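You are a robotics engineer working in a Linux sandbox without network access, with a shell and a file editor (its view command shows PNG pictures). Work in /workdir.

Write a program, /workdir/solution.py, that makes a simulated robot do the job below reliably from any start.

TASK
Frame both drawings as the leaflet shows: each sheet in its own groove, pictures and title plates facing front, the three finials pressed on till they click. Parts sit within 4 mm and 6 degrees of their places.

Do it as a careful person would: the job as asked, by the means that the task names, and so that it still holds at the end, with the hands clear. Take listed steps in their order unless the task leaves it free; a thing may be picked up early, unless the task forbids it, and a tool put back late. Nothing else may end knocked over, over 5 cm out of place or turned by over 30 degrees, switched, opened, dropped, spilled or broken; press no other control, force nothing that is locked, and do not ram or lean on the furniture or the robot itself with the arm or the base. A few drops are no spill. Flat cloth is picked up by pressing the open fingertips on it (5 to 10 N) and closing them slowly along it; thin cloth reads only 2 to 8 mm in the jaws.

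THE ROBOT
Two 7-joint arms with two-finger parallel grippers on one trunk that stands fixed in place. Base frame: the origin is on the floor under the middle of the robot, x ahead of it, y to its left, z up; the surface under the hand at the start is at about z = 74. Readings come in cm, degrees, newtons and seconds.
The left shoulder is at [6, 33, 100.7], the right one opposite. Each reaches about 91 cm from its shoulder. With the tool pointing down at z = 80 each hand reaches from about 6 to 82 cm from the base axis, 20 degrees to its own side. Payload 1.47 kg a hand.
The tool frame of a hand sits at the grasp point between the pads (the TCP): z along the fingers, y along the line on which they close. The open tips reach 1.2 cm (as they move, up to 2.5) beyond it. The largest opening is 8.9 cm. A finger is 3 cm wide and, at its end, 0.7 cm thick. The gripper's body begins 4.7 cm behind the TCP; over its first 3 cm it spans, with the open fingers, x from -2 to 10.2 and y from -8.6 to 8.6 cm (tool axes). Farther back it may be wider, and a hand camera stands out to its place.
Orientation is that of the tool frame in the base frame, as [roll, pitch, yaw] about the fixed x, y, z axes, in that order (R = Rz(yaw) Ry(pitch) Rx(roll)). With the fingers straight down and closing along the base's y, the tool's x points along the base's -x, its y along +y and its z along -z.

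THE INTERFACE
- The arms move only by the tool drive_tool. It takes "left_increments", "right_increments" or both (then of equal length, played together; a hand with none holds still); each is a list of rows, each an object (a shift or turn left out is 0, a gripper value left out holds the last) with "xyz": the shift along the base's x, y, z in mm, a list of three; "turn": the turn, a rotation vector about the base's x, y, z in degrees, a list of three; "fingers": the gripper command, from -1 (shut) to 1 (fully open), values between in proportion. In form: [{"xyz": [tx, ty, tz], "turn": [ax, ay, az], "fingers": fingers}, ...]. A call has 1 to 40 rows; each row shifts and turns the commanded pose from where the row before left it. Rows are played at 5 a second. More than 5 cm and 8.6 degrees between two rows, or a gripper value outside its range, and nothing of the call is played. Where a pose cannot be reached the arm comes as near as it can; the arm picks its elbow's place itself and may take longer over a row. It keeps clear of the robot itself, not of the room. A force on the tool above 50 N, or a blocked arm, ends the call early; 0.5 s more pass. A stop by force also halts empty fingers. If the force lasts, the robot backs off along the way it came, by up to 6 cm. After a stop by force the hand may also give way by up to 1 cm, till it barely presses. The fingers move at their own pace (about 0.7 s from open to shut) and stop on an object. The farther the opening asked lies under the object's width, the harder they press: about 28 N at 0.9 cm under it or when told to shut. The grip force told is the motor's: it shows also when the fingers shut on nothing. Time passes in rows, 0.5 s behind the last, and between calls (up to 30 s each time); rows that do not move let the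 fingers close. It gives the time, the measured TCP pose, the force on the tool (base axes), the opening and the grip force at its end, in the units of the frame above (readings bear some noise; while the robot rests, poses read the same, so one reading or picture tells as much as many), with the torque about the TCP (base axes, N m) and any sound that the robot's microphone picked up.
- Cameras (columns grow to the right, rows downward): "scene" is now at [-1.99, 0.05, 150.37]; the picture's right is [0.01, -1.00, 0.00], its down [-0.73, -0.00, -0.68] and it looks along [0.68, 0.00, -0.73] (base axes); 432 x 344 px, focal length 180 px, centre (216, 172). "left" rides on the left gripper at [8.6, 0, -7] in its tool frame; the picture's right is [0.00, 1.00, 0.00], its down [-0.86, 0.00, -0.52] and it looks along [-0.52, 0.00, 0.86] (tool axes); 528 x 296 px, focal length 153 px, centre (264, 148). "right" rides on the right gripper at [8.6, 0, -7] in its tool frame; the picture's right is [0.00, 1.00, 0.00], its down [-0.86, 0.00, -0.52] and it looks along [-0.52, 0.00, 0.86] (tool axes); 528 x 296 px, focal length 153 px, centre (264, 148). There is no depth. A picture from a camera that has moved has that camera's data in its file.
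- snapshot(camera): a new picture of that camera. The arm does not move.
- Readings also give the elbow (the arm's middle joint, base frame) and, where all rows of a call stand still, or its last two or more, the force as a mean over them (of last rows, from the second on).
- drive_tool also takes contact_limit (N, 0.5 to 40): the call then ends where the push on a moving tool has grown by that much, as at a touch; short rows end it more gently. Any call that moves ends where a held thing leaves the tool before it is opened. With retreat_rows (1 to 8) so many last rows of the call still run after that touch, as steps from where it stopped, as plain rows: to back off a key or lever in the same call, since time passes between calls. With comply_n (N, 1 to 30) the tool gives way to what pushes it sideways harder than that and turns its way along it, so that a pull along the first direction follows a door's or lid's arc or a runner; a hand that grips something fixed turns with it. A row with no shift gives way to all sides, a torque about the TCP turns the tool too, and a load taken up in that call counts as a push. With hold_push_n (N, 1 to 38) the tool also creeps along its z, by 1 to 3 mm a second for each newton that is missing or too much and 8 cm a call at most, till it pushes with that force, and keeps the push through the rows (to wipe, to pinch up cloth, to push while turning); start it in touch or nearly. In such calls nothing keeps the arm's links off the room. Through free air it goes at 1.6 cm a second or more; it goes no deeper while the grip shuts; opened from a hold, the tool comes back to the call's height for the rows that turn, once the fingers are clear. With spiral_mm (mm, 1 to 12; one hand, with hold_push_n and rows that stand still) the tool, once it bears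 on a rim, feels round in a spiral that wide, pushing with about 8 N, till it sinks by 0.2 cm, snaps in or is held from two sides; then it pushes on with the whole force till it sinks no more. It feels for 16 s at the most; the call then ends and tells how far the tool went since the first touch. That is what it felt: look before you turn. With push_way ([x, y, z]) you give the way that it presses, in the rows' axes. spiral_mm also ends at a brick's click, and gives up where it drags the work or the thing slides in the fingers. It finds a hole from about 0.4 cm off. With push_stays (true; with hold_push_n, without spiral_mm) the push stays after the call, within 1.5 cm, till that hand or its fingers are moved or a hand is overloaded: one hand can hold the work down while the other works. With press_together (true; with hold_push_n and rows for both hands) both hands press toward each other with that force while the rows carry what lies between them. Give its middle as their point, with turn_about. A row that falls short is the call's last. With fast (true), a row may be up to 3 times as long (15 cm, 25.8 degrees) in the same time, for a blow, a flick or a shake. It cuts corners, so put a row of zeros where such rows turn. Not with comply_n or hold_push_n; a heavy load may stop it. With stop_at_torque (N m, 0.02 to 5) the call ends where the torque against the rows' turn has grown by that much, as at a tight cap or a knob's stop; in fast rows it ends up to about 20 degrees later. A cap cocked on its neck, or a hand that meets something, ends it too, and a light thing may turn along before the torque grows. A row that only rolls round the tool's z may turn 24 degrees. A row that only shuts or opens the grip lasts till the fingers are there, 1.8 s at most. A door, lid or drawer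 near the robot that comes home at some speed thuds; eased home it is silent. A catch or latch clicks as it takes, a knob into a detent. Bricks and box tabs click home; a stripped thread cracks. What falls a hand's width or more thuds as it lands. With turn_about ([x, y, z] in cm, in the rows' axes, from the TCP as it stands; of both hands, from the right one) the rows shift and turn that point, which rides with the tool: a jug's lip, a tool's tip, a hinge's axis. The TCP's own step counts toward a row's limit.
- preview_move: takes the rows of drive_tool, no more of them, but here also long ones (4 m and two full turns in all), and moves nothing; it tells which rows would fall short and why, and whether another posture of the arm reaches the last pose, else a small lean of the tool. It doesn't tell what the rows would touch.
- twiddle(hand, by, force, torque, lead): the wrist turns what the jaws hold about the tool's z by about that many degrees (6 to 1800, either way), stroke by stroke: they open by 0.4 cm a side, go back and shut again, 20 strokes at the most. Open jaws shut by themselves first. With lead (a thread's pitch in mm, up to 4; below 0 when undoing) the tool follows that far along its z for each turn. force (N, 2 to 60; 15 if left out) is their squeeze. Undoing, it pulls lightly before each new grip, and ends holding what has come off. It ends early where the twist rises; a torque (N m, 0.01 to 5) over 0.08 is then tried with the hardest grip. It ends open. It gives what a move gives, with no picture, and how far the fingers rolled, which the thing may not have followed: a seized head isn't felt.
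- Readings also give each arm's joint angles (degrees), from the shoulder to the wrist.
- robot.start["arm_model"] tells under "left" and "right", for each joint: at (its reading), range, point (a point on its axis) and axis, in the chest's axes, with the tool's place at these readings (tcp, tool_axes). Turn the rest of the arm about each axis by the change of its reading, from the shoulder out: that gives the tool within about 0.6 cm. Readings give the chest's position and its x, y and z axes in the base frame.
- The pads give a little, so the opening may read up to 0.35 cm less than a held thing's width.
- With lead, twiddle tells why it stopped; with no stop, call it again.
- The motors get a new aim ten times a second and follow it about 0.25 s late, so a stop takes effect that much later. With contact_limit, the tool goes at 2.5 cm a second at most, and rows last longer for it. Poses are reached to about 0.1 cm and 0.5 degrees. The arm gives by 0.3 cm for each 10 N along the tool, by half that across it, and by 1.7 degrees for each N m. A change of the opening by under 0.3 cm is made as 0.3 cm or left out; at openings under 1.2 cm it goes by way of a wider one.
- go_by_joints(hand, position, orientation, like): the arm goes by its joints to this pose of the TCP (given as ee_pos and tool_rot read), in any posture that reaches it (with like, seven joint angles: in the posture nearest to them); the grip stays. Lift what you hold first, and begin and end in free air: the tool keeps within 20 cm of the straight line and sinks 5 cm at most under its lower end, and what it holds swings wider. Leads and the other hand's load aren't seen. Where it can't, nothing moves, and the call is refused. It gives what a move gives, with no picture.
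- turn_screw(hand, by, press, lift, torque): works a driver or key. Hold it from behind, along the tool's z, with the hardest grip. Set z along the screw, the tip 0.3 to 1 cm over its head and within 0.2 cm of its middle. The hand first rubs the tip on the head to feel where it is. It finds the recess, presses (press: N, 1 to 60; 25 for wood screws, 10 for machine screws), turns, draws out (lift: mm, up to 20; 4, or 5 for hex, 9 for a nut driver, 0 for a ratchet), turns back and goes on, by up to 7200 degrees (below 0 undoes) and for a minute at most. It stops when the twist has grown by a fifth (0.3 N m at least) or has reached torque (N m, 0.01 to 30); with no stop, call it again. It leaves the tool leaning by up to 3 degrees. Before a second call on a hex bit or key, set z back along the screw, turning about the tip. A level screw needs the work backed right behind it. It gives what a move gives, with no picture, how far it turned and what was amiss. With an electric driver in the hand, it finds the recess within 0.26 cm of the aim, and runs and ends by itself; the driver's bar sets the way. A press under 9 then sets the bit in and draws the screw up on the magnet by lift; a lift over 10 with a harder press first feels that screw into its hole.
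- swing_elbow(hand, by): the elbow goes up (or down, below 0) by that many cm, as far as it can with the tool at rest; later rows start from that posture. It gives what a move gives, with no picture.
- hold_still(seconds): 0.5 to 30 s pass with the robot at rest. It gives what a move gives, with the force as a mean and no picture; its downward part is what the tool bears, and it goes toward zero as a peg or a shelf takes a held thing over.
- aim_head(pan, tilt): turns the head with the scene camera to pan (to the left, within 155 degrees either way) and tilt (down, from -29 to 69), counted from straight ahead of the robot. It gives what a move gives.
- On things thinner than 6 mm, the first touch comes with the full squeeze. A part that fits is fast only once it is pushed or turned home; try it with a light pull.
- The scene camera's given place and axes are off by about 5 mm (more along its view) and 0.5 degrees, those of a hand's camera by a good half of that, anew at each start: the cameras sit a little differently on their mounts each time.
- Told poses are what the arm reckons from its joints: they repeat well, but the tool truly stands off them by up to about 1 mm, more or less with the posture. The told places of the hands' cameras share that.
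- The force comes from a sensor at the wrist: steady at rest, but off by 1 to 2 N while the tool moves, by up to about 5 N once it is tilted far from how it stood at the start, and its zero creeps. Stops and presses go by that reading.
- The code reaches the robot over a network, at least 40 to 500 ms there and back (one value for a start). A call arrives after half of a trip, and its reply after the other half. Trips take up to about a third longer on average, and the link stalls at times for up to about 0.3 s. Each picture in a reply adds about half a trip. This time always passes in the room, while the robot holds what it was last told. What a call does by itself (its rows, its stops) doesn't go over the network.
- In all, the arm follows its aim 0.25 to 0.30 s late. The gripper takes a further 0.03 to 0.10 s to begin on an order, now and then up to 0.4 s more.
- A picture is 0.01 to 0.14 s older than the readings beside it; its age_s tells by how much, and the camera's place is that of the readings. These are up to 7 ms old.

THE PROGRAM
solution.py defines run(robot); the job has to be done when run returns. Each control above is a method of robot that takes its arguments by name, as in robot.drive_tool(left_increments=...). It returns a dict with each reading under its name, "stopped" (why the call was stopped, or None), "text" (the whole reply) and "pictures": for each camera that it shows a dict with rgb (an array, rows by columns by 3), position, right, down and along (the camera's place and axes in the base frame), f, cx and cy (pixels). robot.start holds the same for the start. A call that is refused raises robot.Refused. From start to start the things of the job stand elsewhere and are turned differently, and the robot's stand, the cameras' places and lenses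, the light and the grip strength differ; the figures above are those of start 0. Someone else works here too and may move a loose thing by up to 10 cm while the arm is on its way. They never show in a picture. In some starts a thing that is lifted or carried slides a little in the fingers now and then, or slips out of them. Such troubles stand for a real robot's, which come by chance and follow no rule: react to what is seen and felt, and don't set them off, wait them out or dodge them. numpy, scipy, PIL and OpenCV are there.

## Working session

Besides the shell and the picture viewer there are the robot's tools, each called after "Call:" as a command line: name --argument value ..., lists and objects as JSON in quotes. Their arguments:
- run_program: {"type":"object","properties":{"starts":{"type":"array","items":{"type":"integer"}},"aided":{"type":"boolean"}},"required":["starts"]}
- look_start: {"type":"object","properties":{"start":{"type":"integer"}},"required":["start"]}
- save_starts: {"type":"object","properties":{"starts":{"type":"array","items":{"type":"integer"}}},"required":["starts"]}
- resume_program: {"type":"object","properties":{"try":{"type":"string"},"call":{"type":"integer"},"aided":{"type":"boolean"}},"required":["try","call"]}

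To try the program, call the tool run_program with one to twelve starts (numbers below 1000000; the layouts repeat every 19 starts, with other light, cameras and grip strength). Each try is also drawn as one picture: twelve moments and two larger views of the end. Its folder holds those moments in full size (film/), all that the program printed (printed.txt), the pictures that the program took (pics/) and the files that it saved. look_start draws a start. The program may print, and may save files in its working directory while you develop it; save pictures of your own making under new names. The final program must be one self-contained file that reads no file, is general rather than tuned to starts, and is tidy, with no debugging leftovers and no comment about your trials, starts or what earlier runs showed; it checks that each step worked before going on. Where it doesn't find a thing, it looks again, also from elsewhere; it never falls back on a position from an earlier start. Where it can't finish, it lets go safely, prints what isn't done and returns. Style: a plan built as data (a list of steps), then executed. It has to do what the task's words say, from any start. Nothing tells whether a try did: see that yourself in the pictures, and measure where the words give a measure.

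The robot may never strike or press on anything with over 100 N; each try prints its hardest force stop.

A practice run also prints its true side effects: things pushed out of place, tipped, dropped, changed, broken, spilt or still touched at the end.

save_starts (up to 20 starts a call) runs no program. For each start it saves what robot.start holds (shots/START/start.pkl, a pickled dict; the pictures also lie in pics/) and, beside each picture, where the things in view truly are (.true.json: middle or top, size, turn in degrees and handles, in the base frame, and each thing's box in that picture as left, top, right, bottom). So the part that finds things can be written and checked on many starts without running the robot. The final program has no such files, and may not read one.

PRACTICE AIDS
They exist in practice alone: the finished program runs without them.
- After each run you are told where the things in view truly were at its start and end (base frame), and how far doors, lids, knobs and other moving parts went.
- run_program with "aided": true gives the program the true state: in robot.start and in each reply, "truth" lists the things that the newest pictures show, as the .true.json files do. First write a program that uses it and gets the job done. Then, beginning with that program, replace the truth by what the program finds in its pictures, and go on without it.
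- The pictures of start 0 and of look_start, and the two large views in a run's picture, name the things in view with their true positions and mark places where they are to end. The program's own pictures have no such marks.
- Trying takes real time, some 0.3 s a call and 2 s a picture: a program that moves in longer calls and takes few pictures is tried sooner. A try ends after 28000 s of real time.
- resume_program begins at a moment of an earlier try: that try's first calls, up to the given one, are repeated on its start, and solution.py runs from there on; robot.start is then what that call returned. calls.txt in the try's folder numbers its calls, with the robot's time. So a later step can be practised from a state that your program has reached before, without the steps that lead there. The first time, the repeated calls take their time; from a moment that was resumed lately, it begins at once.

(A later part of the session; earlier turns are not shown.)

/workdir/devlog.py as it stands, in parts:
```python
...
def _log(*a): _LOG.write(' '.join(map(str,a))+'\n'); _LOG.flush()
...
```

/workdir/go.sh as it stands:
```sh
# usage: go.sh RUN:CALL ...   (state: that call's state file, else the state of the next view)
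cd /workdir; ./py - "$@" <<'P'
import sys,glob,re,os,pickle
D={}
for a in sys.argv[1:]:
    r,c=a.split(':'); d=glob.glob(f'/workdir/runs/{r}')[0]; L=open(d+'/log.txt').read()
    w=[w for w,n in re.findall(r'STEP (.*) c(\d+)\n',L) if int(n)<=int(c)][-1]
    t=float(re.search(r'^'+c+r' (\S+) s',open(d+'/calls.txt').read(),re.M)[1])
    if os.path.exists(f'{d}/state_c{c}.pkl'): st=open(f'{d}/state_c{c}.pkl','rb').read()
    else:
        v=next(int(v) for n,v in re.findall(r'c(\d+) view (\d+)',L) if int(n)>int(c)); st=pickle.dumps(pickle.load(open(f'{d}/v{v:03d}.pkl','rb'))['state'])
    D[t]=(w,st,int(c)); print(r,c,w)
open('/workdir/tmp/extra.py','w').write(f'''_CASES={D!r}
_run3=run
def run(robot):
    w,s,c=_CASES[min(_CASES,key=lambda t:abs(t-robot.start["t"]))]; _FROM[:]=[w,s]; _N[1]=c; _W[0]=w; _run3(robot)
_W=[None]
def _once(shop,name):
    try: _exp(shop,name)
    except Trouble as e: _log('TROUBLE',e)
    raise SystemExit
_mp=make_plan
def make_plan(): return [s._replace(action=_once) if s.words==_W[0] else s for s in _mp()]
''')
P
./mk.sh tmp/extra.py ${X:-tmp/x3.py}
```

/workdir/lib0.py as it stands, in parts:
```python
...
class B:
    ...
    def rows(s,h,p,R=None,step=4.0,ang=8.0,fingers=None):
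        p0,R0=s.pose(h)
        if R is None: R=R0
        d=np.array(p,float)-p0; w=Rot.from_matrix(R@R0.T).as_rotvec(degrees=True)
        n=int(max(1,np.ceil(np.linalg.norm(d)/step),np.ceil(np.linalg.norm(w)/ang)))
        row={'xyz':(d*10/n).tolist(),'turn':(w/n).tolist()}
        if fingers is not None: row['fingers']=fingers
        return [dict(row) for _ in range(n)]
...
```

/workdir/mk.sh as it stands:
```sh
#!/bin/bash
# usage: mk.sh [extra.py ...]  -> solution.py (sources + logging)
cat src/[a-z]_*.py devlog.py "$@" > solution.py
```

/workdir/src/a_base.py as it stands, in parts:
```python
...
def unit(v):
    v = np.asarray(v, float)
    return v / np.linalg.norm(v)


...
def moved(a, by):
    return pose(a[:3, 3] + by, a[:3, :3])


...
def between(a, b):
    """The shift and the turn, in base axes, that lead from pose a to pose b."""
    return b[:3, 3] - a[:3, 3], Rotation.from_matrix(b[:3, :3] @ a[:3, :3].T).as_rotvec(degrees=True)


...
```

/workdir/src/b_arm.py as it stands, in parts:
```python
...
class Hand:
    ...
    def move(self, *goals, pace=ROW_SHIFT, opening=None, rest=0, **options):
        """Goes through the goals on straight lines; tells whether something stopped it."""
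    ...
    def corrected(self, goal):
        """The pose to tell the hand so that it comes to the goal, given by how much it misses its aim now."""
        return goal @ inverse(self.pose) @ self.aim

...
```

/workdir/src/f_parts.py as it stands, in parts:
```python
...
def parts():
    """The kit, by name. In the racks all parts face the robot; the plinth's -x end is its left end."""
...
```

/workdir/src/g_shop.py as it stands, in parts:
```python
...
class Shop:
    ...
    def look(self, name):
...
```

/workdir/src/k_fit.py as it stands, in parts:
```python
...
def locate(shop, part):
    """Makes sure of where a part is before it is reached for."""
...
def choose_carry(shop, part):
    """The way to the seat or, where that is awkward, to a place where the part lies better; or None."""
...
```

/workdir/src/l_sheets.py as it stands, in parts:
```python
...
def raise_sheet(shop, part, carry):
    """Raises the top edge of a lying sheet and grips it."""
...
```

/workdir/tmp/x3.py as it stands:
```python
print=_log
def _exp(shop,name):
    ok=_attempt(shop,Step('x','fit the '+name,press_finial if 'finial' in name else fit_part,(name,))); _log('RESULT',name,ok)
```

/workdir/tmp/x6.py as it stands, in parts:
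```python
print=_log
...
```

Call:
run_program --starts '[0,1,2,3,4,5,6,7]' --aided true

```text
start 0: the program ran to its end; ended at 1194 s after 436 calls; force stops 0; side effects: none; picture: runs/080_start0/film.png
truly, at the start (base frame, cm): frame plinth middle [64.2, 3.3, 75.2], turned -112.0 degrees; end post middle [69.0, 29.0, 82.9], turned -90.0 degrees; middle post middle [69.0, 23.2, 82.9], turned -90.0 degrees; end post middle [66.8, -41.7, 82.6], turned -72.0 degrees; glazing pane middle [65.5, 39.0, 81.1], turned -90.0 degrees; window mount middle [60.8, 39.0, 81.2], turned -90.0 degrees; pot study middle [56.5, 39.0, 81.1], turned -90.0 degrees; backing board middle [70.0, 39.0, 81.1], turned -90.0 degrees; gold title plate middle [56.5, 29.0, 76.4], turned -90.0 degrees; glazing pane middle [65.5, -33.0, 81.1], turned -90.0 degrees; window mount middle [60.8, -33.0, 81.2], turned -90.0 degrees; leaf study middle [56.5, -33.0, 81.1], turned -90.0 degrees; backing board middle [70.0, -33.0, 81.1], turned -90.0 degrees; silver title plate middle [56.5, -23.0, 76.4], turned -90.0 degrees; top rail middle [67.0, -17.1, 77.2], turned 0.0 degrees; finial middle [62.0, 29.0, 77.3], turned -90.0 degrees
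truly, at the end (base frame, cm): frame plinth middle [64.2, 3.3, 75.2], turned -112.0 degrees; end post middle [69.0, 29.0, 82.9], turned -90.0 degrees; middle post middle [69.0, 23.2, 82.9], turned -90.0 degrees; end post middle [66.8, -41.7, 82.6], turned -72.0 degrees; glazing pane middle [65.5, 39.0, 81.1], turned -90.0 degrees; window mount middle [60.8, 39.0, 81.2], turned -90.0 degrees; pot study middle [38.3, 36.7, 74.1], turned -43.0 degrees; backing board middle [70.0, 39.0, 81.1], turned -90.0 degrees; gold title plate middle [56.5, 29.0, 76.4], turned -90.0 degrees; glazing pane middle [37.1, -37.1, 74.1], turned -132.0 degrees; window mount middle [60.8, -33.0, 81.2], turned -90.0 degrees; leaf study middle [56.5, -33.0, 81.1], turned -90.0 degrees; backing board middle [70.0, -33.0, 81.1], turned -90.0 degrees; silver title plate middle [56.5, -23.0, 76.4], turned -90.0 degrees; top rail middle [67.0, -17.1, 77.2], turned 0.0 degrees; finial middle [62.0, 29.0, 77.3], turned -90.0 degrees

start 1: the program ran to its end; ended at 936 s after 381 calls; force stops 0; side effects: none; picture: runs/080_start1/film.png
truly, at the start (base frame, cm): frame plinth middle [64.6, -6.8, 75.2], turned -65.0 degrees; end post middle [64.0, 19.0, 82.9], turned -90.0 degrees; middle post middle [64.0, 13.2, 82.9], turned -90.0 degrees; end post middle [64.0, -33.0, 82.9], turned 90.0 degrees; glazing pane middle [60.5, 29.0, 81.1], turned -90.0 degrees; window mount middle [55.8, 29.0, 81.2], turned -90.0 degrees; pot study middle [51.5, 29.0, 81.1], turned -90.0 degrees; backing board middle [65.0, 29.0, 81.1], turned -90.0 degrees; gold title plate middle [51.5, 19.0, 76.4], turned -90.0 degrees; glazing pane middle [60.5, -43.0, 81.1], turned -90.0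 degrees; window mount middle [55.8, -43.0, 81.2], turned -90.0 degrees; leaf study middle [51.5, -43.0, 81.1], turned -90.0 degrees; backing board middle [65.0, -43.0, 81.1], turned -90.0 degrees; silver title plate middle [51.5, -33.0, 76.4], turned -90.0 degrees; top rail middle [62.0, -27.1, 77.2], turned 0.0 degrees; finial middle [57.0, 19.0, 77.3], turned -90.0 degrees
truly, at the end (base frame, cm): frame plinth middle [64.6, -6.8, 75.2], turned -65.0 degrees; end post middle [64.1, 19.1, 82.9], turned -90.0 degrees; middle post middle [64.1, 13.3, 82.9], turned -90.0 degrees; end post middle [64.0, -33.0, 82.9], turned 90.0 degrees; glazing pane middle [37.7, -34.3, 74.1], turned 1.0 degrees; window mount middle [56.1, 29.1, 81.1], turned -90.0 degrees; pot study middle [51.6, 29.1, 81.1], turned -90.0 degrees; backing board middle [65.1, 29.1, 81.1], turned -90.0 degrees; gold title plate middle [51.6, 19.1, 76.4], turned -90.0 degrees; glazing pane middle [60.5, -43.0, 81.1], turned -90.0 degrees; window mount middle [55.8, -43.0, 81.2], turned -90.0 degrees; leaf study middle [51.5, -43.0, 81.1], turned -90.0 degrees; backing board middle [38.4, -11.5, 74.1], turned -135.0 degrees; silver title plate middle [51.5, -33.0, 76.4], turned -90.0 degrees; top rail middle [62.0, -27.1, 77.2], turned 0.0 degrees; finial middle [57.1, 19.1, 77.3], turned -90.0 degrees

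start 2: the program ran to its end; ended at 1411 s after 490 calls; force stops 0; side effects: none; picture: runs/080_start2/film.png
truly, at the start (base frame, cm): frame plinth middle [57.7, -1.2, 75.2], turned -174.0 degrees; end post middle [64.0, 29.0, 82.9], turned -90.0 degrees; middle post middle [64.0, 23.2, 82.9], turned -90.0 degrees; end post middle [64.0, -23.0, 82.9], turned 90.0 degrees; glazing pane middle [60.5, 39.0, 81.1], turned -90.0 degrees; window mount middle [55.8, 39.0, 81.2], turned -90.0 degrees; pot study middle [51.5, 39.0, 81.1], turned -90.0 degrees; backing board middle [65.0, 39.0, 81.1], turned -90.0 degrees; gold title plate middle [51.5, 29.0, 76.4], turned -90.0 degrees; glazing pane middle [60.5, -33.0, 81.1], turned -90.0 degrees; window mount middle [55.8, -33.0, 81.2], turned -90.0 degrees; leaf study middle [51.5, -33.0, 81.1], turned -90.0 degrees; backing board middle [65.0, -33.0, 81.1], turned -90.0 degrees; silver title plate middle [51.5, -23.0, 76.4], turned -90.0 degrees; top rail middle [62.0, -17.1, 77.2], turned 0.0 degrees; finial middle [57.0, 29.0, 77.3], turned -90.0 degrees
truly, at the end (base frame, cm): frame plinth middle [57.7, -1.2, 75.2], turned -174.0 degrees; end post middle [64.1, 29.0, 82.9], turned -90.0 degrees; middle post middle [64.1, 23.2, 82.9], turned -90.0 degrees; end post middle [64.1, -23.0, 82.9], turned 90.0 degrees; glazing pane middle [35.9, 46.0, 74.1], turned -134.0 degrees; window mount middle [55.9, 39.0, 81.2], turned -90.0 degrees; pot study middle [51.5, 38.9, 81.1], turned -90.0 degrees; backing board middle [65.0, 39.0, 81.1], turned -90.0 degrees; gold title plate middle [51.6, 28.9, 76.4], turned -90.0 degrees; glazing pane middle [60.5, -33.0, 81.1], turned -90.0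 degrees; window mount middle [55.9, -33.0, 81.2], turned -90.0 degrees; leaf study middle [51.5, -33.0, 81.1], turned -90.0 degrees; backing board middle [37.9, -33.6, 74.1], turned 179.0 degrees; silver title plate middle [51.6, -23.0, 76.4], turned -90.0 degrees; top rail middle [62.1, -17.1, 77.2], turned 0.0 degrees; finial middle [57.1, 29.0, 77.3], turned -90.0 degrees

start 3: the program ran to its end; ended at 958 s after 356 calls; force stops 0; side effects: none; picture: runs/080_start3/film.png
truly, at the start (base frame, cm): frame plinth middle [63.2, 10.7, 75.2], turned 164.0 degrees; end post middle [68.3, 35.9, 82.9], turned -91.0 degrees; middle post middle [68.2, 30.1, 82.9], turned -91.0 degrees; end post middle [72.7, -30.2, 76.9], turned 133.0 degrees; glazing pane middle [65.0, 46.0, 81.1], turned -91.0 degrees; window mount middle [60.4, 46.1, 81.2], turned -91.0 degrees; pot study middle [56.0, 46.2, 81.1], turned -91.0 degrees; backing board middle [69.5, 45.9, 81.1], turned -91.0 degrees; gold title plate middle [55.8, 36.2, 76.4], turned -91.0 degrees; glazing pane middle [65.5, -28.0, 81.1], turned -90.0 degrees; window mount middle [60.8, -28.0, 81.2], turned -90.0 degrees; leaf study middle [56.5, -28.0, 81.1], turned -90.0 degrees; backing board middle [69.7, -28.0, 81.1], turned -90.0 degrees; silver title plate middle [56.5, -18.0, 76.4], turned -90.0 degrees; top rail middle [67.0, -12.1, 77.2], turned 0.0 degrees; finial middle [61.3, 36.1, 77.3], turned -91.0 degrees
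truly, at the end (base frame, cm): frame plinth middle [63.2, 10.7, 75.2], turned 164.0 degrees; end post middle [68.3, 35.9, 82.9], turned -91.0 degrees; middle post middle [68.2, 30.1, 82.9], turned -91.0 degrees; end post middle [72.8, -30.2, 76.9], turned 132.0 degrees; glazing pane middle [37.7, 38.6, 74.1], turned -133.0 degrees; window mount middle [60.4, 46.1, 81.2], turned -91.0 degrees; pot study middle [56.0, 46.2, 81.1], turned -91.0 degrees; backing board middle [69.5, 45.9, 81.1], turned -91.0 degrees; gold title plate middle [55.8, 36.2, 76.4], turned -91.0 degrees; glazing pane middle [65.6, -28.0, 81.1], turned -90.0 degrees; window mount middle [60.9, -28.0, 81.2], turned -90.0 degrees; leaf study middle [56.6, -28.0, 81.1], turned -90.0 degrees; backing board middle [36.8, 22.5, 74.1], turned 45.0 degrees; silver title plate middle [56.6, -18.0, 76.4], turned -90.0 degrees; top rail middle [67.2, -12.1, 77.2], turned 0.0 degrees; finial middle [61.3, 36.1, 77.3], turned -91.0 degrees

start 4: the program ran to its end; ended at 968 s after 353 calls; force stops 0; side effects: none; picture: runs/080_start4/film.png
truly, at the start (base frame, cm): frame plinth middle [63.1, 2.8, 75.2], turned -90.0 degrees; end post middle [73.2, 57.2, 75.8], turned -98.0 degrees; middle post middle [69.0, 23.2, 82.9], turned -90.0 degrees; end post middle [68.7, -23.3, 82.9], turned 89.0 degrees; glazing pane middle [65.5, 39.0, 81.1], turned -90.0 degrees; window mount middle [60.8, 39.0, 81.2], turned -90.0 degrees; pot study middle [56.5, 39.0, 81.1], turned -90.0 degrees; backing board middle [70.0, 39.0, 81.1], turned -90.0 degrees; gold title plate middle [56.5, 29.0, 76.4], turned -90.0 degrees; glazing pane middle [65.1, -33.3, 81.1], turned -91.0 degrees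; window mount middle [60.4, -33.3, 81.2], turned -91.0 degrees; leaf study middle [56.1, -33.2, 81.1], turned -91.0 degrees; backing board middle [69.6, -33.4, 81.1], turned -91.0 degrees; silver title plate middle [56.2, -23.2, 76.4], turned -91.0 degrees; top rail middle [66.7, -17.4, 77.2], turned -1.0 degrees; finial middle [62.0, 29.0, 77.3], turned -90.0 degrees
truly, at the end (base frame, cm): frame plinth middle [63.1, 2.8, 75.2], turned -90.0 degrees; end post middle [73.2, 57.2, 75.8], turned -98.0 degrees; middle post middle [69.0, 23.2, 82.9], turned -90.0 degrees; end post middle [68.8, -23.4, 82.9], turned 89.0 degrees; glazing pane middle [38.0, 33.9, 74.1], turned 1.0 degrees; window mount middle [60.8, 39.0, 81.2], turned -90.0 degrees; pot study middle [56.5, 39.0, 81.1], turned -90.0 degrees; backing board middle [70.0, 39.0, 81.1], turned -90.0 degrees; gold title plate middle [56.5, 29.0, 76.4], turned -90.0 degrees; glazing pane middle [65.1, -33.3, 81.1], turned -91.0 degrees; window mount middle [60.5, -33.3, 81.2], turned -91.0 degrees; leaf study middle [37.0, -34.0, 74.1], turned -141.0 degrees; backing board middle [69.6, -33.4, 81.1], turned -91.0 degrees; silver title plate middle [56.3, -23.2, 76.4], turned -91.0 degrees; top rail middle [67.0, -17.4, 77.2], turned -1.0 degrees; finial middle [61.8, -23.3, 77.3], turned -91.0 degrees

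start 5: the program ran to its end; ended at 1265 s after 420 calls; force stops 1, the hardest at 50 N; side effects: none; picture: runs/080_start5/film.png
truly, at the start (base frame, cm): frame plinth middle [57.9, 0.1, 75.2], turned 167.0 degrees; end post middle [64.0, 24.0, 82.9], turned -90.0 degrees; middle post middle [64.0, 18.2, 82.9], turned -90.0 degrees; end post middle [62.8, -28.6, 82.9], turned 94.0 degrees; glazing pane middle [60.5, 34.0, 81.1], turned -90.0 degrees; window mount middle [55.8, 34.0, 81.2], turned -90.0 degrees; pot study middle [51.5, 34.0, 81.1], turned -90.0 degrees; backing board middle [65.0, 34.0, 81.1], turned -90.0 degrees; gold title plate middle [51.5, 24.0, 76.4], turned -90.0 degrees; glazing pane middle [60.1, -38.8, 81.1], turned -86.0 degrees; window mount middle [55.5, -39.2, 81.2], turned -86.0 degrees; leaf study middle [51.2, -39.5, 81.1], turned -86.0 degrees; backing board middle [64.6, -38.5, 81.1], turned -86.0 degrees; silver title plate middle [50.4, -29.6, 76.4], turned -86.0 degrees; top rail middle [60.4, -22.9, 77.2], turned 4.0 degrees; finial middle [57.0, 24.0, 77.3], turned -90.0 degrees
truly, at the end (base frame, cm): frame plinth middle [57.9, 0.1, 75.2], turned 167.0 degrees; end post middle [64.3, 24.0, 82.9], turned -89.0 degrees; middle post middle [64.3, 18.2, 82.9], turned -89.0 degrees; end post middle [62.9, -28.6, 82.9], turned 94.0 degrees; glazing pane middle [60.6, 34.0, 81.1], turned -89.0 degrees; window mount middle [56.0, 33.9, 81.2], turned -89.0 degrees; pot study middle [51.6, 33.9, 81.1], turned -89.0 degrees; backing board middle [35.7, -43.4, 74.1], turned 180.0 degrees; gold title plate middle [51.8, 23.9, 76.4], turned -89.0 degrees; glazing pane middle [37.0, -23.3,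 74.1], turned 136.0 degrees; window mount middle [55.7, -39.2, 81.1], turned -86.0 degrees; leaf study middle [51.2, -39.5, 81.1], turned -86.0 degrees; backing board middle [64.6, -38.5, 81.1], turned -86.0 degrees; silver title plate middle [50.4, -29.5, 76.4], turned -86.0 degrees; top rail middle [60.7, -22.8, 77.2], turned 4.0 degrees; finial middle [57.2, 24.0, 77.3], turned -89.0 degrees

start 6: the program ran to its end; ended at 1125 s after 435 calls; force stops 0; side effects: none; picture: runs/080_start6/film.png
truly, at the start (base frame, cm): frame plinth middle [65.2, 1.5, 75.2], turned -150.0 degrees; end post middle [69.0, 29.0, 82.9], turned -90.0 degrees; middle post middle [69.0, 23.2, 82.9], turned -90.0 degrees; end post middle [69.0, -23.0, 82.9], turned 90.0 degrees; glazing pane middle [65.5, 39.0, 81.1], turned -90.0 degrees; window mount middle [60.8, 39.0, 81.2], turned -90.0 degrees; pot study middle [56.5, 39.0, 81.1], turned -90.0 degrees; backing board middle [70.0, 39.0, 81.1], turned -90.0 degrees; gold title plate middle [56.5, 29.0, 76.4], turned -90.0 degrees; glazing pane middle [65.5, -33.0, 81.1], turned -90.0 degrees; window mount middle [60.8, -33.0, 81.2], turned -90.0 degrees; leaf study middle [56.5, -33.0, 81.1], turned -90.0 degrees; backing board middle [70.0, -33.0, 81.1], turned -90.0 degrees; silver title plate middle [56.5, -23.0, 76.4], turned -90.0 degrees; top rail middle [67.0, -17.1, 77.2], turned 0.0 degrees; finial middle [60.1, 28.1, 76.7], turned 89.0 degrees
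truly, at the end (base frame, cm): frame plinth middle [65.2, 1.5, 75.2], turned -150.0 degrees; end post middle [69.0, 29.0, 82.9], turned -90.0 degrees; middle post middle [69.0, 23.2, 82.9], turned -90.0 degrees; end post middle [69.0, -23.0, 82.9], turned 90.0 degrees; glazing pane middle [65.5, 39.0, 81.1], turned -90.0 degrees; window mount middle [60.8, 39.0, 81.2], turned -90.0 degrees; pot study middle [56.5, 39.0, 81.1], turned -90.0 degrees; backing board middle [36.3, 36.2, 74.1], turned -45.0 degrees; gold title plate middle [56.5, 29.0, 76.4], turned -90.0 degrees; glazing pane middle [65.5, -33.0, 81.1], turned -90.0 degrees; window mount middle [60.8, -33.0, 81.2], turned -90.0 degrees; leaf study middle [38.4, -36.9, 74.1], turned -134.0 degrees; backing board middle [70.0, -33.0, 81.1], turned -90.0 degrees; silver title plate middle [56.5, -23.0, 76.4], turned -90.0 degrees; top rail middle [67.0, -17.1, 77.2], turned 0.0 degrees; finial middle [62.0, -23.0, 77.3], turned -90.0 degrees

start 7: the program ran to its end; ended at 1219 s after 411 calls; force stops 1, the hardest at 50 N; side effects: none; picture: runs/080_start7/film.png
truly, at the start (base frame, cm): frame plinth middle [57.2, -3.0, 75.2], turned -26.0 degrees; end post middle [64.0, 24.0, 82.9], turned -90.0 degrees; middle post middle [64.0, 18.2, 82.9], turned -90.0 degrees; end post middle [63.3, -31.7, 82.9], turned 87.0 degrees; glazing pane middle [60.5, 34.0, 81.1], turned -90.0 degrees; window mount middle [55.8, 34.0, 81.2], turned -90.0 degrees; pot study middle [51.5, 34.0, 81.1], turned -90.0 degrees; backing board middle [65.0, 34.0, 81.1], turned -90.0 degrees; gold title plate middle [51.5, 24.0, 76.4], turned -90.0 degrees; glazing pane middle [59.3, -41.5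, 81.1], turned -93.0 degrees; window mount middle [54.6, -41.2, 81.2], turned -93.0 degrees; leaf study middle [50.3, -41.0, 81.1], turned -93.0 degrees; backing board middle [63.8, -41.7, 81.1], turned -93.0 degrees; silver title plate middle [50.8, -31.0, 76.4], turned -93.0 degrees; top rail middle [61.6, -25.7, 77.2], turned -3.0 degrees; finial middle [57.0, 24.0, 77.3], turned -90.0 degrees
truly, at the end (base frame, cm): frame plinth middle [57.2, -3.0, 75.2], turned -26.0 degrees; end post middle [64.4, 24.0, 82.9], turned -89.0 degrees; middle post middle [64.5, 18.2, 82.9], turned -89.0 degrees; end post middle [63.4, -31.7, 82.9], turned 87.0 degrees; glazing pane middle [37.8, 34.1, 74.1], turned -179.0 degrees; window mount middle [56.1, 33.8, 81.1], turned -89.0 degrees; pot study middle [51.6, 33.7, 81.1], turned -89.0 degrees; backing board middle [65.1, 34.0, 81.1], turned -89.0 degrees; gold title plate middle [51.9, 23.7, 76.4], turned -89.0 degrees; glazing pane middle [59.3, -41.5, 81.1], turned -93.0 degrees; window mount middle [54.6, -41.2, 81.2], turned -93.0 degrees; leaf study middle [37.6, -41.4, 74.1], turned 87.0 degrees; backing board middle [63.8, -41.7, 81.1], turned -93.0 degrees; silver title plate middle [50.9, -31.0, 76.4], turned -93.0 degrees; top rail middle [61.9, -25.7, 77.2], turned -3.0 degrees; finial middle [57.4, 23.9, 77.3], turned -89.0 degrees
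```

```bash
cd /workdir; cat > t/pry3.py <<'E'
import glob,re,sys,numpy as np
for d in sorted(glob.glob(f'runs/{sys.argv[1]}_*')):
    L=open(d+'/log.txt').read().split('\n')
    i=0; O=[]
    while i<len(L):
        if 'LIFT op 4.0' in L[i] and 'choose_carry' in L[i]:
            st=[l for l in L[:i] if l.startswith('STEP')][-1].split(); name=st[-2]
            j=i+1; rows=[]
            while j<len(L) and not L[j].startswith(('STEP','fit the',' REGAIN',' anchor',' !','HELD')) and 'view' not in L[j]:
                m=re.search(r' drive . n(\d+) (\[.*?\]) F (\[.*?\]) op (\S+)',L[j])
                if m: rows.append((int(m[1]),np.array(eval(m[2])),np.array(eval(m[3])),float(m[4]),'stopped' in L[j]))
                j+=1
            ok=j>=len(L) or not L[j].startswith('fit the'); o=''
            for k in range(2,len(rows)-1):
                a,b,c=rows[k-1:k+2]; s=b[1]-a[1]
                if a[1][2]<77.2 and b[1][2]<78.2 and np.hypot(*s[:2])>0.6:
                    w=s*(1,1,0)/np.hypot(*s[:2]); f0=rows[k-2][2]
                    o+=f" {-(b[2]-f0)@w:.1f}{'S' if b[4] else ''}"
            O.append(f"{name[:4]} {'OK' if ok else st[-1]+' '+L[j].split(':')[1][-14:]}{o}")
            i=j
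        i+=1
    print(d.split('start')[1],' | '.join(O))
E
python3 t/pry3.py 080; grep -h "^fit the\|BLOCKED" runs/080_*/log.txt | sort | uniq -c; grep -n "above 50\|force on the tool \(was\|rose\)" runs/080_start[57]/log.txt | head -3; cat tmp/h0.txt tmp/h1.txt | grep "79_\|^9_" | sed "s/[',]//g; s/title //" | cut -c1-150
```

```text
0 
1 pane OK 1.3 | pane OK 0.1 1.6
2 back c291  not be raised 2.2 | back c315  not be raised -0.2 -0.0 -0.1 0.1 | back OK 1.7 | back OK 2.1
3 back OK 0.2 1.6 | back OK 1.0S 1.8
4 pane OK 1.9 | pane OK 1.6
5 back c129  not be raised -0.4S -0.3 0.2 0.2 | back OK -0.1 0.4 2.1 | back OK 1.4 | pane c317 27. -28.  79.] | pane OK 1.9 | pane OK 1.9
6 
7 pane c81  not be raised 0.5 0.2 0.1 -0.1S | pane OK 1.7 | pane OK 1.5
      1 fit the left backing: the left backing could not be raised
      1 fit the left backing: the right hand fell short of [30. 30. 80.]
      1 fit the left pane: the left hand lost what it held
      1 fit the left pane: the left pane could not be raised
      1 fit the left pane: the right hand fell short of [31. 30. 79.]
      2 fit the right backing: the right backing could not be raised
      1 fit the right pane: the left hand fell short of [ 27. -28.  79.]
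      1 fit the right pane: the left hand fell short of [ 32. -29.  79.]
079_start10 right finial old right cost 47.3 hold 7 w 1.9 new (right 68 7 1.9 True up [0.0 0.0 1.0] [-1.0 -0.1 0.1]) 130s
079_start10 left finial old left cost 35.2 hold 7 w 1.9 new (left 73 7 1.9 True up [1.0 0.3 0.1] [-1.0 -0.1 0.1]) 372s
079_start14 right finial old right cost 26.8 hold 3 w 1.9 new (right 67 3 1.9 True up [0.9 -0.5 0.1] [-1.0 0.1 0.1]) 415s
079_start14 left plate old right cost 41.6 hold 3 w 5.6 new (right 70 3 5.6 True up [0.0 0.0 1.0] [0.0 0.4 0.9]) 115s
079_start14 left plate old right cost 113.2 hold 20 w 5.6 new (right 133 20 5.6 True up [0.0 0.0 1.0] [-0.0 -1.0 -0.0]) 210s
079_start14 right plate old right cost 56.7 hold 30 w 2.8 new (right 213 30 2.8 True up [0.0 -1.0 0.0] [-1.0 -0.0 -0.0]) 21s
079_start14 right plate old right cost 48.2 hold 10 w 5.6 new (right 184 10 5.6 True up [0.0 1.0 0.0] [0.0 1.0 0.0]) 95s
079_start16 left finial old left cost 28.9 hold 3 w 1.9 new (left 69 3 1.9 True up [-0.9 -0.5 0.1] [-1.0 -0.0 0.1]) 543s
079_start16 left plate old left cost 39.6 hold 0 w 5.6 new (left 78 0 5.6 True up [0.0 0.0 1.0] [-0.0 0.0 1.0]) 47s
079_start16 left plate old left cost 62.8 hold 20 w 5.6 new (left 182 20 5.6 True up [0.0 -1.0 0.0] [0.0 -0.0 -1.0]) 50s
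079_start16 right plate old right cost 29.0 hold 0 w 5.6 new (right 68 0 5.6 True up [0.0 0.0 1.0] [-0.0 0.0 1.0]) 47s
/079_start8 left post old left cost 24.6 hold 4 w 3.0 new (left 66 4 3.0 True up [-1.0 0.0 0.0] [-1.0 0.0 -0.0]) 78s
/079_start8 right post old right cost 29.6 hold 7 w 3.0 new (right 76 7 3.0 True up [-1.0 0.0 0.0] [-1.0 0.0 -0.0]) 50s
/079_start8 left mount old left cost 39.4 hold 10 w 0.3 new (left 86 10 0.3 True up [-0.4 -0.2 0.9] [-0.4 -0.2 0.9]) 9s
/079_start8 left plate old left cost 46.4 hold 10 w 5.6 new (left 71 10 5.6 True up [0.0 -0.0 1.0] [0.0 -0.9 0.3]) 29s
```

```bash
cd /workdir && kill -- -$(cat /tmp/bash_jobs.1000/53bc8de8e4c5/pid) 2>/dev/null; for s in 5 7; do grep -n "stopped" runs/080_start$s/log.txt | grep -v "force on t $" | cut -c1-200 | head -5;  grep -n -B7 "fell short" runs/080_start$s/log.txt | cut -c1-220 | grep -v best_lift | head -30; done; grep -n "force" runs/080_start5/calls.txt | head
```

```text
102:   c58 t146.6 drive r n17 [36.19, 33.29, 75.71] F [-0.7, -0.2, 1.1] op 8.88 stopped in row 12 (right hand): the force on  
142:   c76 t211.2 drive r n19 [42.56, 24.58, 75.7] F [-0.3, 0.1, 0.9] op 8.88 stopped in row 14 (right hand): the force on  
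176:   c92 t263.5 drive r n16 [33.68, 27.07, 75.71] F [0.8, 0.5, 0.7] op 8.88 stopped in row 11 (right hand): the force on  
213:   c110 t318.4 drive r n17 [36.21, 27.91, 75.7] F [0.4, 0.4, 0.8] op 8.88 stopped in row 12 (right hand): the force on  
248:   c126 t370.1 drive r n16 [36.18, 27.86, 75.71] F [-0.2, -0.7, 1.4] op 8.88 stopped in row 11 (right hand): the force on  
568-   c325 view 43 right
569- best_way_round right pane 0.73 [ 37.59 -27.66  74.19] up [-0. -1. -0.] [0.2s]
570- inspect right pane True err [-0.21 -0.06  0.09] yaw -0.0 tilt 90 [1.4s]
572- choose_carry left cost 7.5 hold 0 w 0.3 cam -86 lean 20 -> -13 0 False LIFT op 4.0 [0.2s]
573-   c327 t970.0 drive r n25 [34.17, -41.93, 110.03] F [-0.3, -0.6, 0.4] op 8.88  
574-   c329 t976.8 drive l n25 [26.66, -27.98, 78.37] F [-0.2, 0.8, -0.2] op 4.03  
575:fit the right pane: the left hand fell short of [ 27. -28.  79.]
100:   c57 t144.9 drive r n17 [35.54, 30.29, 75.73] F [-0.8, 0.3, 0.7] op 8.88 stopped in row 13 (right hand): the force on  
140:   c78 t212.4 drive r n18 [36.86, 23.55, 75.67] F [-0.1, 0.8, -0.3] op 8.88 stopped in row 14 (right hand): the force on  
161:   c98 t258.7 drive r n15 [28.07, 23.27, 76.42] F [-0.2, 0.4, 0.1] op 3.95 stopped in row 15 (right hand): the force on  
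164:   c101 t269.3 drive r n16 [28.0, 23.26, 76.39] F [-0.2, 0.3, 0.7] op 3.95 stopped in row 16 (right hand): the force on  
167:   c104 t279.8 drive r n16 [28.13, 23.22, 76.4] F [-0.4, -0.1, -0.2] op 3.95 stopped in row 16 (right hand): the force on  
```

```bash
cd /workdir && for s in 5 7; do awk '{for(i=1;i<=NF;i++) if($i=="F"){x=$(i+1)$(i+2)$(i+3); gsub(/[\[\]]/,"",x); split(x,a,","); if(a[1]^2+a[2]^2+a[3]^2>100) print NR": "substr($0,1,170)}}' runs/080_start$s/log.txt; grep -n "stopped" runs/080_start$s/log.txt | grep -v "the force on *t* *$" | cut -c1-200; done; grep -h -B3 "fell short" runs/080_*/log.txt | grep "drive\|short" | cut -c1-130; grep -c . runs/080_start5/calls.txt; sed -n 95,135p runs/080_start5/calls.txt | cut -c1-150 | grep -v "snapshot\|preview" | head -5
```

```text
   c343 t932.5 drive r n21 [34.26, -42.11, 109.9] F [-0.3, -0.5, -0.1] op 8.88  
   c345 t942.0 drive l n40 [31.95, -24.81, 81.59] F [0.7, 0.3, 0.6] op 5.96  
   c346 t943.8 drive l n5 [31.82, -29.83, 79.43] F [0.4, 0.2, 0.5] op 5.96  
 !drag: the left hand fell short of [ 32. -29.  79.]
fit the right pane: the left hand fell short of [ 32. -29.  79.]
   c189 t491.0 drive l n11 [34.0, 42.1, 110.03] F [0.0, -0.1, 0.2] op 8.9  
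   c191 t499.9 drive r n40 [31.66, 25.96, 81.56] F [0.0, -0.6, 0.9] op 6.02  
   c192 t501.5 drive r n5 [31.47, 31.14, 79.3] F [-0.4, -0.6, 0.3] op 6.02  
 !drag: the right hand fell short of [31. 30. 79.]
fit the left pane: the right hand fell short of [31. 30. 79.]
   c327 t970.0 drive r n25 [34.17, -41.93, 110.03] F [-0.3, -0.6, 0.4] op 8.88  
   c329 t976.8 drive l n25 [26.66, -27.98, 78.37] F [-0.2, 0.8, -0.2] op 4.03  
fit the right pane: the left hand fell short of [ 27. -28.  79.]
   c213 t580.6 drive r n40 [31.02, 24.73, 81.58] F [-0.6, 1.0, 0.9] op 5.99  
   c214 t582.3 drive r n5 [30.77, 29.8, 79.33] F [-0.2, 0.4, 0.2] op 5.99  
 !drag: the right hand fell short of [30. 30. 80.]
fit the left backing: the right hand fell short of [30. 30. 80.]
420
95 268.7 s drive_tool
98 278.4 s drive_tool
99 280.0 s go_by_joints
101 285.7 s drive_tool
104 290.9 s drive_tool
```

```bash
cd /workdir && grep "choose_carry\|best_slide\|HELD\|^fit the" runs/080_start0/log.txt | cut -c1-120 | head -24; sed -n '/^c129\|STEP fit the left backing c129/,/could not be raised/p' runs/080_start5/log.txt | grep -v "best_lift\|best_way" | cut -c1-125 | head -40
```

```text
 choose_carry left cost 136.8 hold 0 w 0.3 cam 90 lean 0 -> 180 55 True [49.2s]
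HELD left drawing 0
 choose_carry False [0.3s]
 best_slide left cost 11 push op 6.0 lean 15 by [-2.87 -2.79  0.  ] [7.4s]
 choose_carry False [0.3s]
 best_slide left cost 12 push op 6.0 lean 15 by [-2.89 -2.76  0.  ] [8.1s]
 choose_carry False [0.3s]
 best_slide right cost 12 push op 6.0 lean 0 by [2.87 2.79 0.  ] [10.1s]
 choose_carry False [0.2s]
 best_slide left cost 11 push op 6.0 lean 15 by [-2.86 -2.8   0.  ] [6.8s]
 choose_carry False [0.2s]
 best_slide left cost 13 push op 6.0 lean 15 by [-2.84  2.81  0.  ] [7.3s]
 choose_carry False [0.3s]
 best_slide left cost 11 push op 6.0 lean 15 by [-2.79 -2.87  0.  ] [9.8s]
 choose_carry False [0.3s]
 best_slide right cost 12 push op 6.0 lean 0 by [2.78 2.88 0.  ] [9.0s]
 choose_carry False [0.3s]
 best_slide left cost 13 push op 6.0 lean 15 by [-2.91  2.75  0.  ] [7.6s]
 choose_carry False [0.2s]
 best_slide left cost 11 push op 6.0 lean 15 by [-2.8  -2.86  0.  ] [8.2s]
 choose_carry False [0.3s]
 best_slide right cost 12 push op 6.0 lean 0 by [2.82 2.84 0.  ] [11.3s]
 choose_carry False [0.3s]
 best_slide left cost 11 push op 6.0 lean 15 by [-2.79 -2.87  0.  ] [9.0s]
STEP fit the left backing c129
  PREVIEW c130 n23 right hand would fall short: row 21, 22 (row 21: the arm would meet the robot's body; short by 1.5 cm and 
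   c132 t384.9 drive r n38 [34.12, -42.2, 109.7] F [0.0, 0.1, 0.4] op 8.88  
   c134 t390.6 drive l n22 [41.81, 23.21, 85.05] F [-0.4, 0.7, -0.4] op 8.88  
   c135 view 23 left
   c137 t395.9 drive l n15 [43.14, 30.52, 89.59] F [-0.2, 0.7, -0.4] op 8.88  
   c138 view 24 left
 inspect left backing True err [ 0.05 -0.01  0.05] yaw 0.2 tilt 90 [1.6s]
 choose_carry right cost 8.5 hold 0 w 0.3 cam 90 lean 20 -> 167 0 False LIFT op 4.0 [0.2s]
   c140 t400.5 drive l n10 [34.06, 42.18, 110.25] F [0.3, 0.4, -0.4] op 8.88  
   c142 t408.0 drive r n27 [28.14, 26.92, 78.72] F [-0.2, 0.4, -0.1] op 4.03  
   c143 t409.7 drive r n4 [28.13, 26.91, 78.72] F [-0.3, 0.3, 0.1] op 4.03  
   c144 t413.3 drive r n14 [28.04, 27.05, 76.4] F [0.3, 0.2, 0.9] op 4.03 stopped in row 14 (right hand): the force on  
   c145 t416.5 drive r n19 [31.84, 27.14, 76.66] F [0.1, -1.7, 5.2] op 4.03 stopped in row 12 (right hand): the force on  
   c146 t417.8 drive r n1 [31.59, 27.1, 77.33] F [-0.2, 0.3, -0.2] op 4.03  
   c147 t419.6 drive r n5 [27.52, 26.99, 78.83] F [-0.2, 0.8, 0.4] op 4.03  
   c148 t423.4 drive r n15 [27.81, 27.06, 76.41] F [0.2, 1.0, 0.6] op 4.03 stopped in row 15 (right hand): the force on  
   c149 t428.2 drive r n19 [32.33, 27.09, 77.58] F [0.1, 0.5, 0.1] op 4.03  
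   c150 t430.1 drive r n5 [27.47, 26.99, 78.95] F [0.0, 0.6, 0.3] op 4.03  
   c151 t434.1 drive r n16 [27.9, 27.0, 76.4] F [0.2, 0.4, 0.2] op 4.03 stopped in row 15 (right hand): the force on  
   c152 t439.1 drive r n20 [32.43, 27.07, 77.57] F [-0.2, 0.3, 0.0] op 4.03  
   c153 t441.0 drive r n5 [27.42, 26.89, 78.91] F [0.2, 0.4, 0.1] op 4.03  
   c154 t444.8 drive r n15 [27.98, 27.01, 76.42] F [-0.1, 0.2, 0.3] op 4.03 stopped in row 15 (right hand): the force on  
   c155 t449.6 drive r n19 [32.29, 27.06, 77.53] F [0.0, 0.4, -0.1] op 4.03  
   c156 t451.4 drive r n5 [32.27, 27.08, 80.62] F [0.2, 0.7, -0.1] op 4.03  
fit the left backing: the left backing could not be raised
```

```bash
cd /workdir && sed -n 140,176p runs/080_start7/log.txt | grep -v "best_lift\|best_way" | cut -c1-125; grep -n "stopped" devlog.py | head -3
```

```text
   c78 t212.4 drive r n18 [36.86, 23.55, 75.67] F [-0.1, 0.8, -0.3] op 8.88 stopped in row 14 (right hand): the force on  
   c79 t216.1 drive r n14 [36.76, 24.45, 75.64] F [0.1, -0.1, 5.8] op 8.93  
   c80 t217.1 drive r n1 [36.59, 24.26, 76.64] F [-0.3, 0.5, -0.9] op 8.88  
   c81 t218.3 drive r n1 [36.69, 24.32, 79.73] F [-0.9, 0.8, -0.4] op 8.88  
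 drag [39.15 24.02 74.15] 180 [9.4s]
STEP fit the left pane c81
  PREVIEW c82 n21 right hand would fall short: row 19, 20 (row 19: the arm would meet the robot's body; short by 1.6 cm and 2
   c84 t227.8 drive r n38 [33.77, -42.28, 109.59] F [0.0, 0.7, 0.1] op 8.88  
   c86 t231.9 drive l n15 [44.33, 24.21, 84.97] F [0.0, 0.9, 0.2] op 8.88  
   c87 view 17 left
   c89 t237.0 drive l n15 [38.76, 18.57, 84.94] F [-0.1, 0.7, 0.2] op 8.88  
   c90 view 18 left
 inspect left pane True err [0.05 0.04 0.07] yaw 0.0 tilt 90 [1.3s]
 choose_carry right cost 7.3 hold 0 w 0.3 cam 90 lean 20 -> -26 0 False LIFT op 4.0 [0.2s]
  PREVIEW c91 n25 left hand would fall short: row 23, 24 (row 23: the arm would meet the robot's body; short by 1.5 cm and 8.
   c93 t244.9 drive l n26 [33.72, 42.1, 110.18] F [0.4, 0.4, 0.3] op 8.88  
   c94 t246.5 go_by l n0 [34.01, 41.96, 110.03] F [0.2, 0.6, 0.3] op 8.88  
   c96 t253.3 drive r n26 [27.82, 23.0, 78.79] F [-0.1, 0.2, -0.2] op 3.95  
   c97 t255.0 drive r n4 [27.8, 22.99, 78.77] F [0.0, 0.3, 0.2] op 3.95  
   c98 t258.7 drive r n15 [28.07, 23.27, 76.42] F [-0.2, 0.4, 0.1] op 3.95 stopped in row 15 (right hand): the force on  
   c99 t263.5 drive r n19 [32.36, 23.29, 77.51] F [-0.5, 0.6, -0.5] op 3.95  
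   c100 t265.3 drive r n5 [27.76, 23.01, 78.96] F [-0.4, 0.3, -0.6] op 3.95  
   c101 t269.3 drive r n16 [28.0, 23.26, 76.39] F [-0.2, 0.3, 0.7] op 3.95 stopped in row 16 (right hand): the force on  
   c102 t274.0 drive r n19 [32.24, 23.27, 77.51] F [-0.6, 0.4, -0.5] op 3.95  
   c103 t275.9 drive r n5 [27.69, 23.11, 78.99] F [-0.2, 0.4, 0.0] op 3.95  
   c104 t279.8 drive r n16 [28.13, 23.22, 76.4] F [-0.4, -0.1, -0.2] op 3.95 stopped in row 16 (right hand): the force on  
   c105 t284.8 drive r n20 [32.42, 23.22, 77.54] F [-0.3, 0.3, -0.4] op 3.95  
   c106 t286.6 drive r n5 [27.73, 23.08, 78.98] F [-0.4, 0.2, -0.2] op 3.95  
   c107 t290.6 drive r n16 [27.96, 23.23, 76.4] F [-0.3, 0.6, 0.3] op 3.95 stopped in row 16 (right hand): the force on  
   c108 t294.4 drive r n20 [32.47, 23.24, 76.64] F [-0.3, -0.9, 5.1] op 4.0 stopped in row 15 (right hand): the force on  
   c109 t295.7 drive r n1 [32.19, 23.25, 77.43] F [-0.5, 0.5, -0.2] op 3.95  
   c110 t297.5 drive r n5 [32.25, 23.24, 80.48] F [-0.4, 0.4, -0.4] op 3.95  
fit the left pane: the left pane could not be raised
 REGAIN
   c112 t303.8 drive r n25 [34.01, -42.09, 109.83] F [0.1, 0.3, -0.3] op 3.95  
15:    _log(f"   c{_N[1]} t{o['t']:.1f} {name[:5]} {sd[0]} n{len(rows)}",o[sd+'_ee_pos'],'F',o[sd+'_contact_force'],'op',o[sd+'_opening'],(o['stopped'] or '')[:45],o.get('heard') or '')
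```

```bash
cd /workdir && for s in 7 5; do grep "stopped" runs/080_start$s/log.txt | sed 's/stopped in//; s/(.*hand)//; s/drive//; s/the force on.*//' | cut -c4-100 | paste - - ; grep "anchor\|rack" runs/080_start$s/log.txt | cut -c1-100 | head; done; cat runs/080_start7/printed.txt | tail -3; ls runs/080_start7 | grep -v "^v[0-9]"
```

```text
c43 t84.7  l n21 [37.84, 27.05, 81.6] F [0.3, 0.0, 0.2] op 0.28  row 20 : 	c57 t144.9  r n17 [35.54, 30.29, 75.73] F [-0.8, 0.3, 0.7] op 8.88  row 13 : 
c78 t212.4  r n18 [36.86, 23.55, 75.67] F [-0.1, 0.8, -0.3] op 8.88  row 14 : 	c98 t258.7  r n15 [28.07, 23.27, 76.42] F [-0.2, 0.4, 0.1] op 3.95  row 15 : 
c101 t269.3  r n16 [28.0, 23.26, 76.39] F [-0.2, 0.3, 0.7] op 3.95  row 16 : 	c104 t279.8  r n16 [28.13, 23.22, 76.4] F [-0.4, -0.1, -0.2] op 3.95  row 16 : 
c107 t290.6  r n16 [27.96, 23.23, 76.4] F [-0.3, 0.6, 0.3] op 3.95  row 16 : 	c108 t294.4  r n20 [32.47, 23.24, 76.64] F [-0.3, -0.9, 5.1] op 4.0  row 15 : 
c126 t337.1  r n15 [28.25, 23.59, 76.4] F [-0.6, 0.5, 0.4] op 3.95  row 15 : 	c135 t370.9  r n21 [37.91, -38.19, 82.11] F [-0.5, 0.8, -0.1] op 0.28  row 21 : 
c150 t435.7  l n17 [37.88, -26.6, 76.79] F [0.5, 0.7, 0.4] op 5.0  row 12 : 	c168 t498.7  l n16 [35.83, -30.64, 75.76] F [0.4, 0.1, 0.9] op 8.88  row 11 : 
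c186 t542.8  l n14 [26.75, -29.17, 76.44] F [0.3, 0.5, 0.5] op 3.95  row 13 : 	c195 t576.2  l n20 [38.01, 38.34, 82.11] F [0.2, 0.0, -0.5] op 0.28  row 20 : 
c211 t606.9  r n20 [41.68, -28.43, 81.44] F [-0.7, -0.1, -0.7] op 0.28  row 20 : 	c242 t706.4  r n18 [37.2, -30.01, 76.02] F [-0.3, 1.0, 0.2] op 8.88  row 14 : 
c261 t778.4  r n17 [33.69, -40.9, 76.04] F [-0.2, 1.0, 0.4] op 8.88  row 12 : 	c273 t805.7  r n17 [38.22, -41.1, 76.03] F [-0.7, 1.0, 0.0] op 8.88  row 13 : 
c294 t871.8  r n17 [37.77, -43.23, 76.03] F [-0.7, 1.1, 0.7] op 8.88  row 13 : 	c312 t931.9  r n17 [37.5, -45.28, 76.01] F [-0.6, 1.6, 0.5] op 8.88  row 12 : 
c324 t965.4  r n16 [37.71, -41.54, 76.03] F [-1.0, 1.3, 1.0] op 8.88  row 12 : 	c336 t997.2  r n16 [40.24, -41.26, 75.7] F [-0.4, 0.9, 0.5] op 8.88  row 12 : 
c348 t1030.1  r n16 [35.54, -40.89, 76.01] F [-1.2, 1.1, 0.5] op 8.88  row 11 : 	c360 t1067.1  r n33 [38.83, -41.19, 76.97] F [-0.8, 1.4, 0.8] op 5.0  row 29 : 
c372 t1101.8  r n16 [33.39, -41.02, 76.05] F [-0.6, 1.2, 0.9] op 8.88  row 12 : 	c384 t1131.2  r n16 [38.01, -41.27, 75.71] F [-0.9, 1.1, 0.3] op 8.88  row 12 : 
c406 t1208.5  l n17 [38.21, -37.48, 76.04] F [0.2, 0.2, 0.1] op 8.88  row 13 : 	
 find_stand left rack True [61.73 27.74 75.8 ] 0.6 [1.3s]
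 find_stand right rack True [ 61.11 -35.22  75.8 ] -3.0 [1.0s]
 anchor left rack share 0.72 len 373 at [61.95 27.96 75.87] -0.1  [0.2s]
 find_stand left rack True [62.09 27.98 75.81] -0.1 [1.3s]
 find_stand right rack True [ 61.08 -35.57  75.81] -3.1 [1.1s]
 anchor right rack share 0.68 len 374 at [ 61.16 -35.47  75.83] -3.0  [0.2s]
c43 t81.0  l n21 [37.87, 37.06, 81.51] F [-0.1, 2.0, -0.1] op 0.3  row 21 : 	c58 t146.6  r n17 [36.19, 33.29, 75.71] F [-0.7, -0.2, 1.1] op 8.88  row 12 : 
c76 t211.2  r n19 [42.56, 24.58, 75.7] F [-0.3, 0.1, 0.9] op 8.88  row 14 : 	c92 t263.5  r n16 [33.68, 27.07, 75.71] F [0.8, 0.5, 0.7] op 8.88  row 11 : 
c110 t318.4  r n17 [36.21, 27.91, 75.7] F [0.4, 0.4, 0.8] op 8.88  row 12 : 	c126 t370.1  r n16 [36.18, 27.86, 75.71] F [-0.2, -0.7, 1.4] op 8.88  row 11 : 
c144 t413.3  r n14 [28.04, 27.05, 76.4] F [0.3, 0.2, 0.9] op 4.03  row 14 : 	c145 t416.5  r n19 [31.84, 27.14, 76.66] F [0.1, -1.7, 5.2] op 4.03  row 12 : 
c148 t423.4  r n15 [27.81, 27.06, 76.41] F [0.2, 1.0, 0.6] op 4.03  row 15 : 	c151 t434.1  r n16 [27.9, 27.0, 76.4] F [0.2, 0.4, 0.2] op 4.03  row 15 : 
c154 t444.8  r n15 [27.98, 27.01, 76.42] F [-0.1, 0.2, 0.3] op 4.03  row 15 : 	c172 t494.9  r n15 [30.14, 27.42, 76.39] F [0.4, 0.5, 0.3] op 4.03  row 15 : 
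c175 t504.4  r n16 [30.06, 27.45, 76.41] F [0.4, -0.3, 0.7] op 4.03  row 16 : 	c178 t514.0  r n16 [30.1, 27.4, 76.39] F [0.2, 0.5, 0.3] op 4.03  row 16 : 
c187 t546.8  r n20 [36.04, -48.37, 82.09] F [0.8, 0.8, 0.0] op 0.33  row 20 : 	c199 t598.2  r n17 [33.79, -43.21, 76.02] F [1.3, 0.1, -0.3] op 8.88  row 12 : 
c220 t678.8  r n16 [38.83, 16.01, 75.7] F [0.4, 0.5, 0.7] op 8.88  row 11 : 	c235 t715.8  l n17 [42.34, 20.12, 75.77] F [-0.4, 1.4, 0.1] op 8.88  row 12 : 
c252 t750.7  r n14 [27.98, 20.72, 76.42] F [0.3, -0.3, 0.5] op 3.96  row 14 : 	c277 t820.4  r n20 [39.63, -20.42, 81.5] F [1.1, 0.4, 0.1] op 0.3  row 20 : 
c295 t879.1  l n17 [38.95, -24.76, 75.8] F [0.2, 0.6, 0.1] op 8.88  row 13 : 	c314 t940.3  l n17 [37.91, -24.89, 75.8] F [-0.6, 0.0, 0.0] op 8.88  row 12 : 
c344 t1015.5  l n16 [26.65, -28.51, 76.51] F [-0.2, 0.7, 0.2] op 4.03  row 16 : 	c353 t1050.3  l n21 [38.06, 38.33, 82.1] F [0.1, 2.0, -0.5] op 0.3  row 21 : 
c368 t1117.7  r n17 [36.42, 33.6, 75.76] F [-0.7, -0.5, 1.2] op 8.88  row 12 : 	c386 t1178.7  r n16 [35.15, 23.83, 75.72] F [0.1, -0.7, 0.4] op 8.88  row 11 : 
c406 t1225.8  r n14 [27.89, 23.47, 76.41] F [0.4, -0.3, 0.7] op 3.96  row 14 : 	c414 t1255.3  r n20 [40.43, -19.41, 82.14] F [1.6, 0.3, 0.2] op 0.33  row 20 : 
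 find_stand left rack True [60.87 28.08 75.8 ] -0.1 [1.4s]
 find_stand right rack True [ 59.89 -32.51  75.8 ] 4.6 [1.3s]
 anchor left rack share 0.69 len 287 at [61.98 27.89 75.83] 0.3  [0.2s]
 find_stand left rack True [62.01 28.01 75.82] 0.5 [1.4s]
 find_stand right rack True [ 61.12 -32.9   75.81] 4.3 [1.3s]
 anchor right rack share 0.63 len 383 at [ 61.15 -32.87  75.88] 4.2  [0.2s]
 find_stand left rack True [62.14 28.01 75.82] 0.7 [1.3s]
 find_stand right rack True [ 61.11 -32.89  75.87] 4.3 [1.2s]
calls.txt
film
film.png
log.txt
pics
printed.txt
solution.py
start.pkl
state_c0.pkl
state_c198.pkl
state_c33.pkl
state_c409.pkl
```

```bash
cd /workdir && cat > tmp/x7.py <<'E'
print=_log
def pry_up(hand,path):
    shop=_SH[0]
    def tr():
        shop.look(hand.side); shop.look('scene'); _log('TRUTH',[(t['name'][:6],t['centre']) for t in _T[0] if t['centre'][1]*path[0][1,3]>0 and ('pane' in t['name'] or 'post' in t['name'] or 'back' in t['name'])])
    way = unit(between(path[1], path[2])[0])
    hand.move(path[0], rest=3); tr()
    hand.move(hand.corrected(moved(path[1], -0.6 * Z)), pace=0.2, contact_limit=1.5)
    told = [hand.corrected(moved(tool, between(path[1], hand.pose)[0] * Z)) for tool in path]
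    _log('ROT',hand.link.last[hand.side+'_tool_rot'],path[2][:3,3])
    for g in (-1,-0.3,0,0.15,0.3,0.45):
        hand.move(moved(told[2],g*way-0.1*Z),pace=0.4,rest=3,contact_limit=8); _log('ROT',g,hand.link.last[hand.side+'_tool_rot'],hand.link.last[hand.side+'_torque'])
    tr()
    for k in (2,3,4,5,7):
        hand.move(moved(told[k],0.45*way),pace=0.4,rest=3,contact_limit=8)
    tr()
    raise SystemExit
_SH=[None]
def _exp(shop,name):
    _SH[0]=shop; part=shop.parts[name]; locate(shop,part); raise_sheet(shop,part,choose_carry(shop,part))
E
X=tmp/x7.py ./go.sh 080_start7:81; tail -5 tmp/extra.py | cut -c1-200
```

```text
080_start7 81 fit the left pane
    try: _exp(shop,name)
    except Trouble as e: _log('TROUBLE',e)
    raise SystemExit
_mp=make_plan
def make_plan(): return [s._replace(action=_once) if s.words==_W[0] else s for s in _mp()]
```

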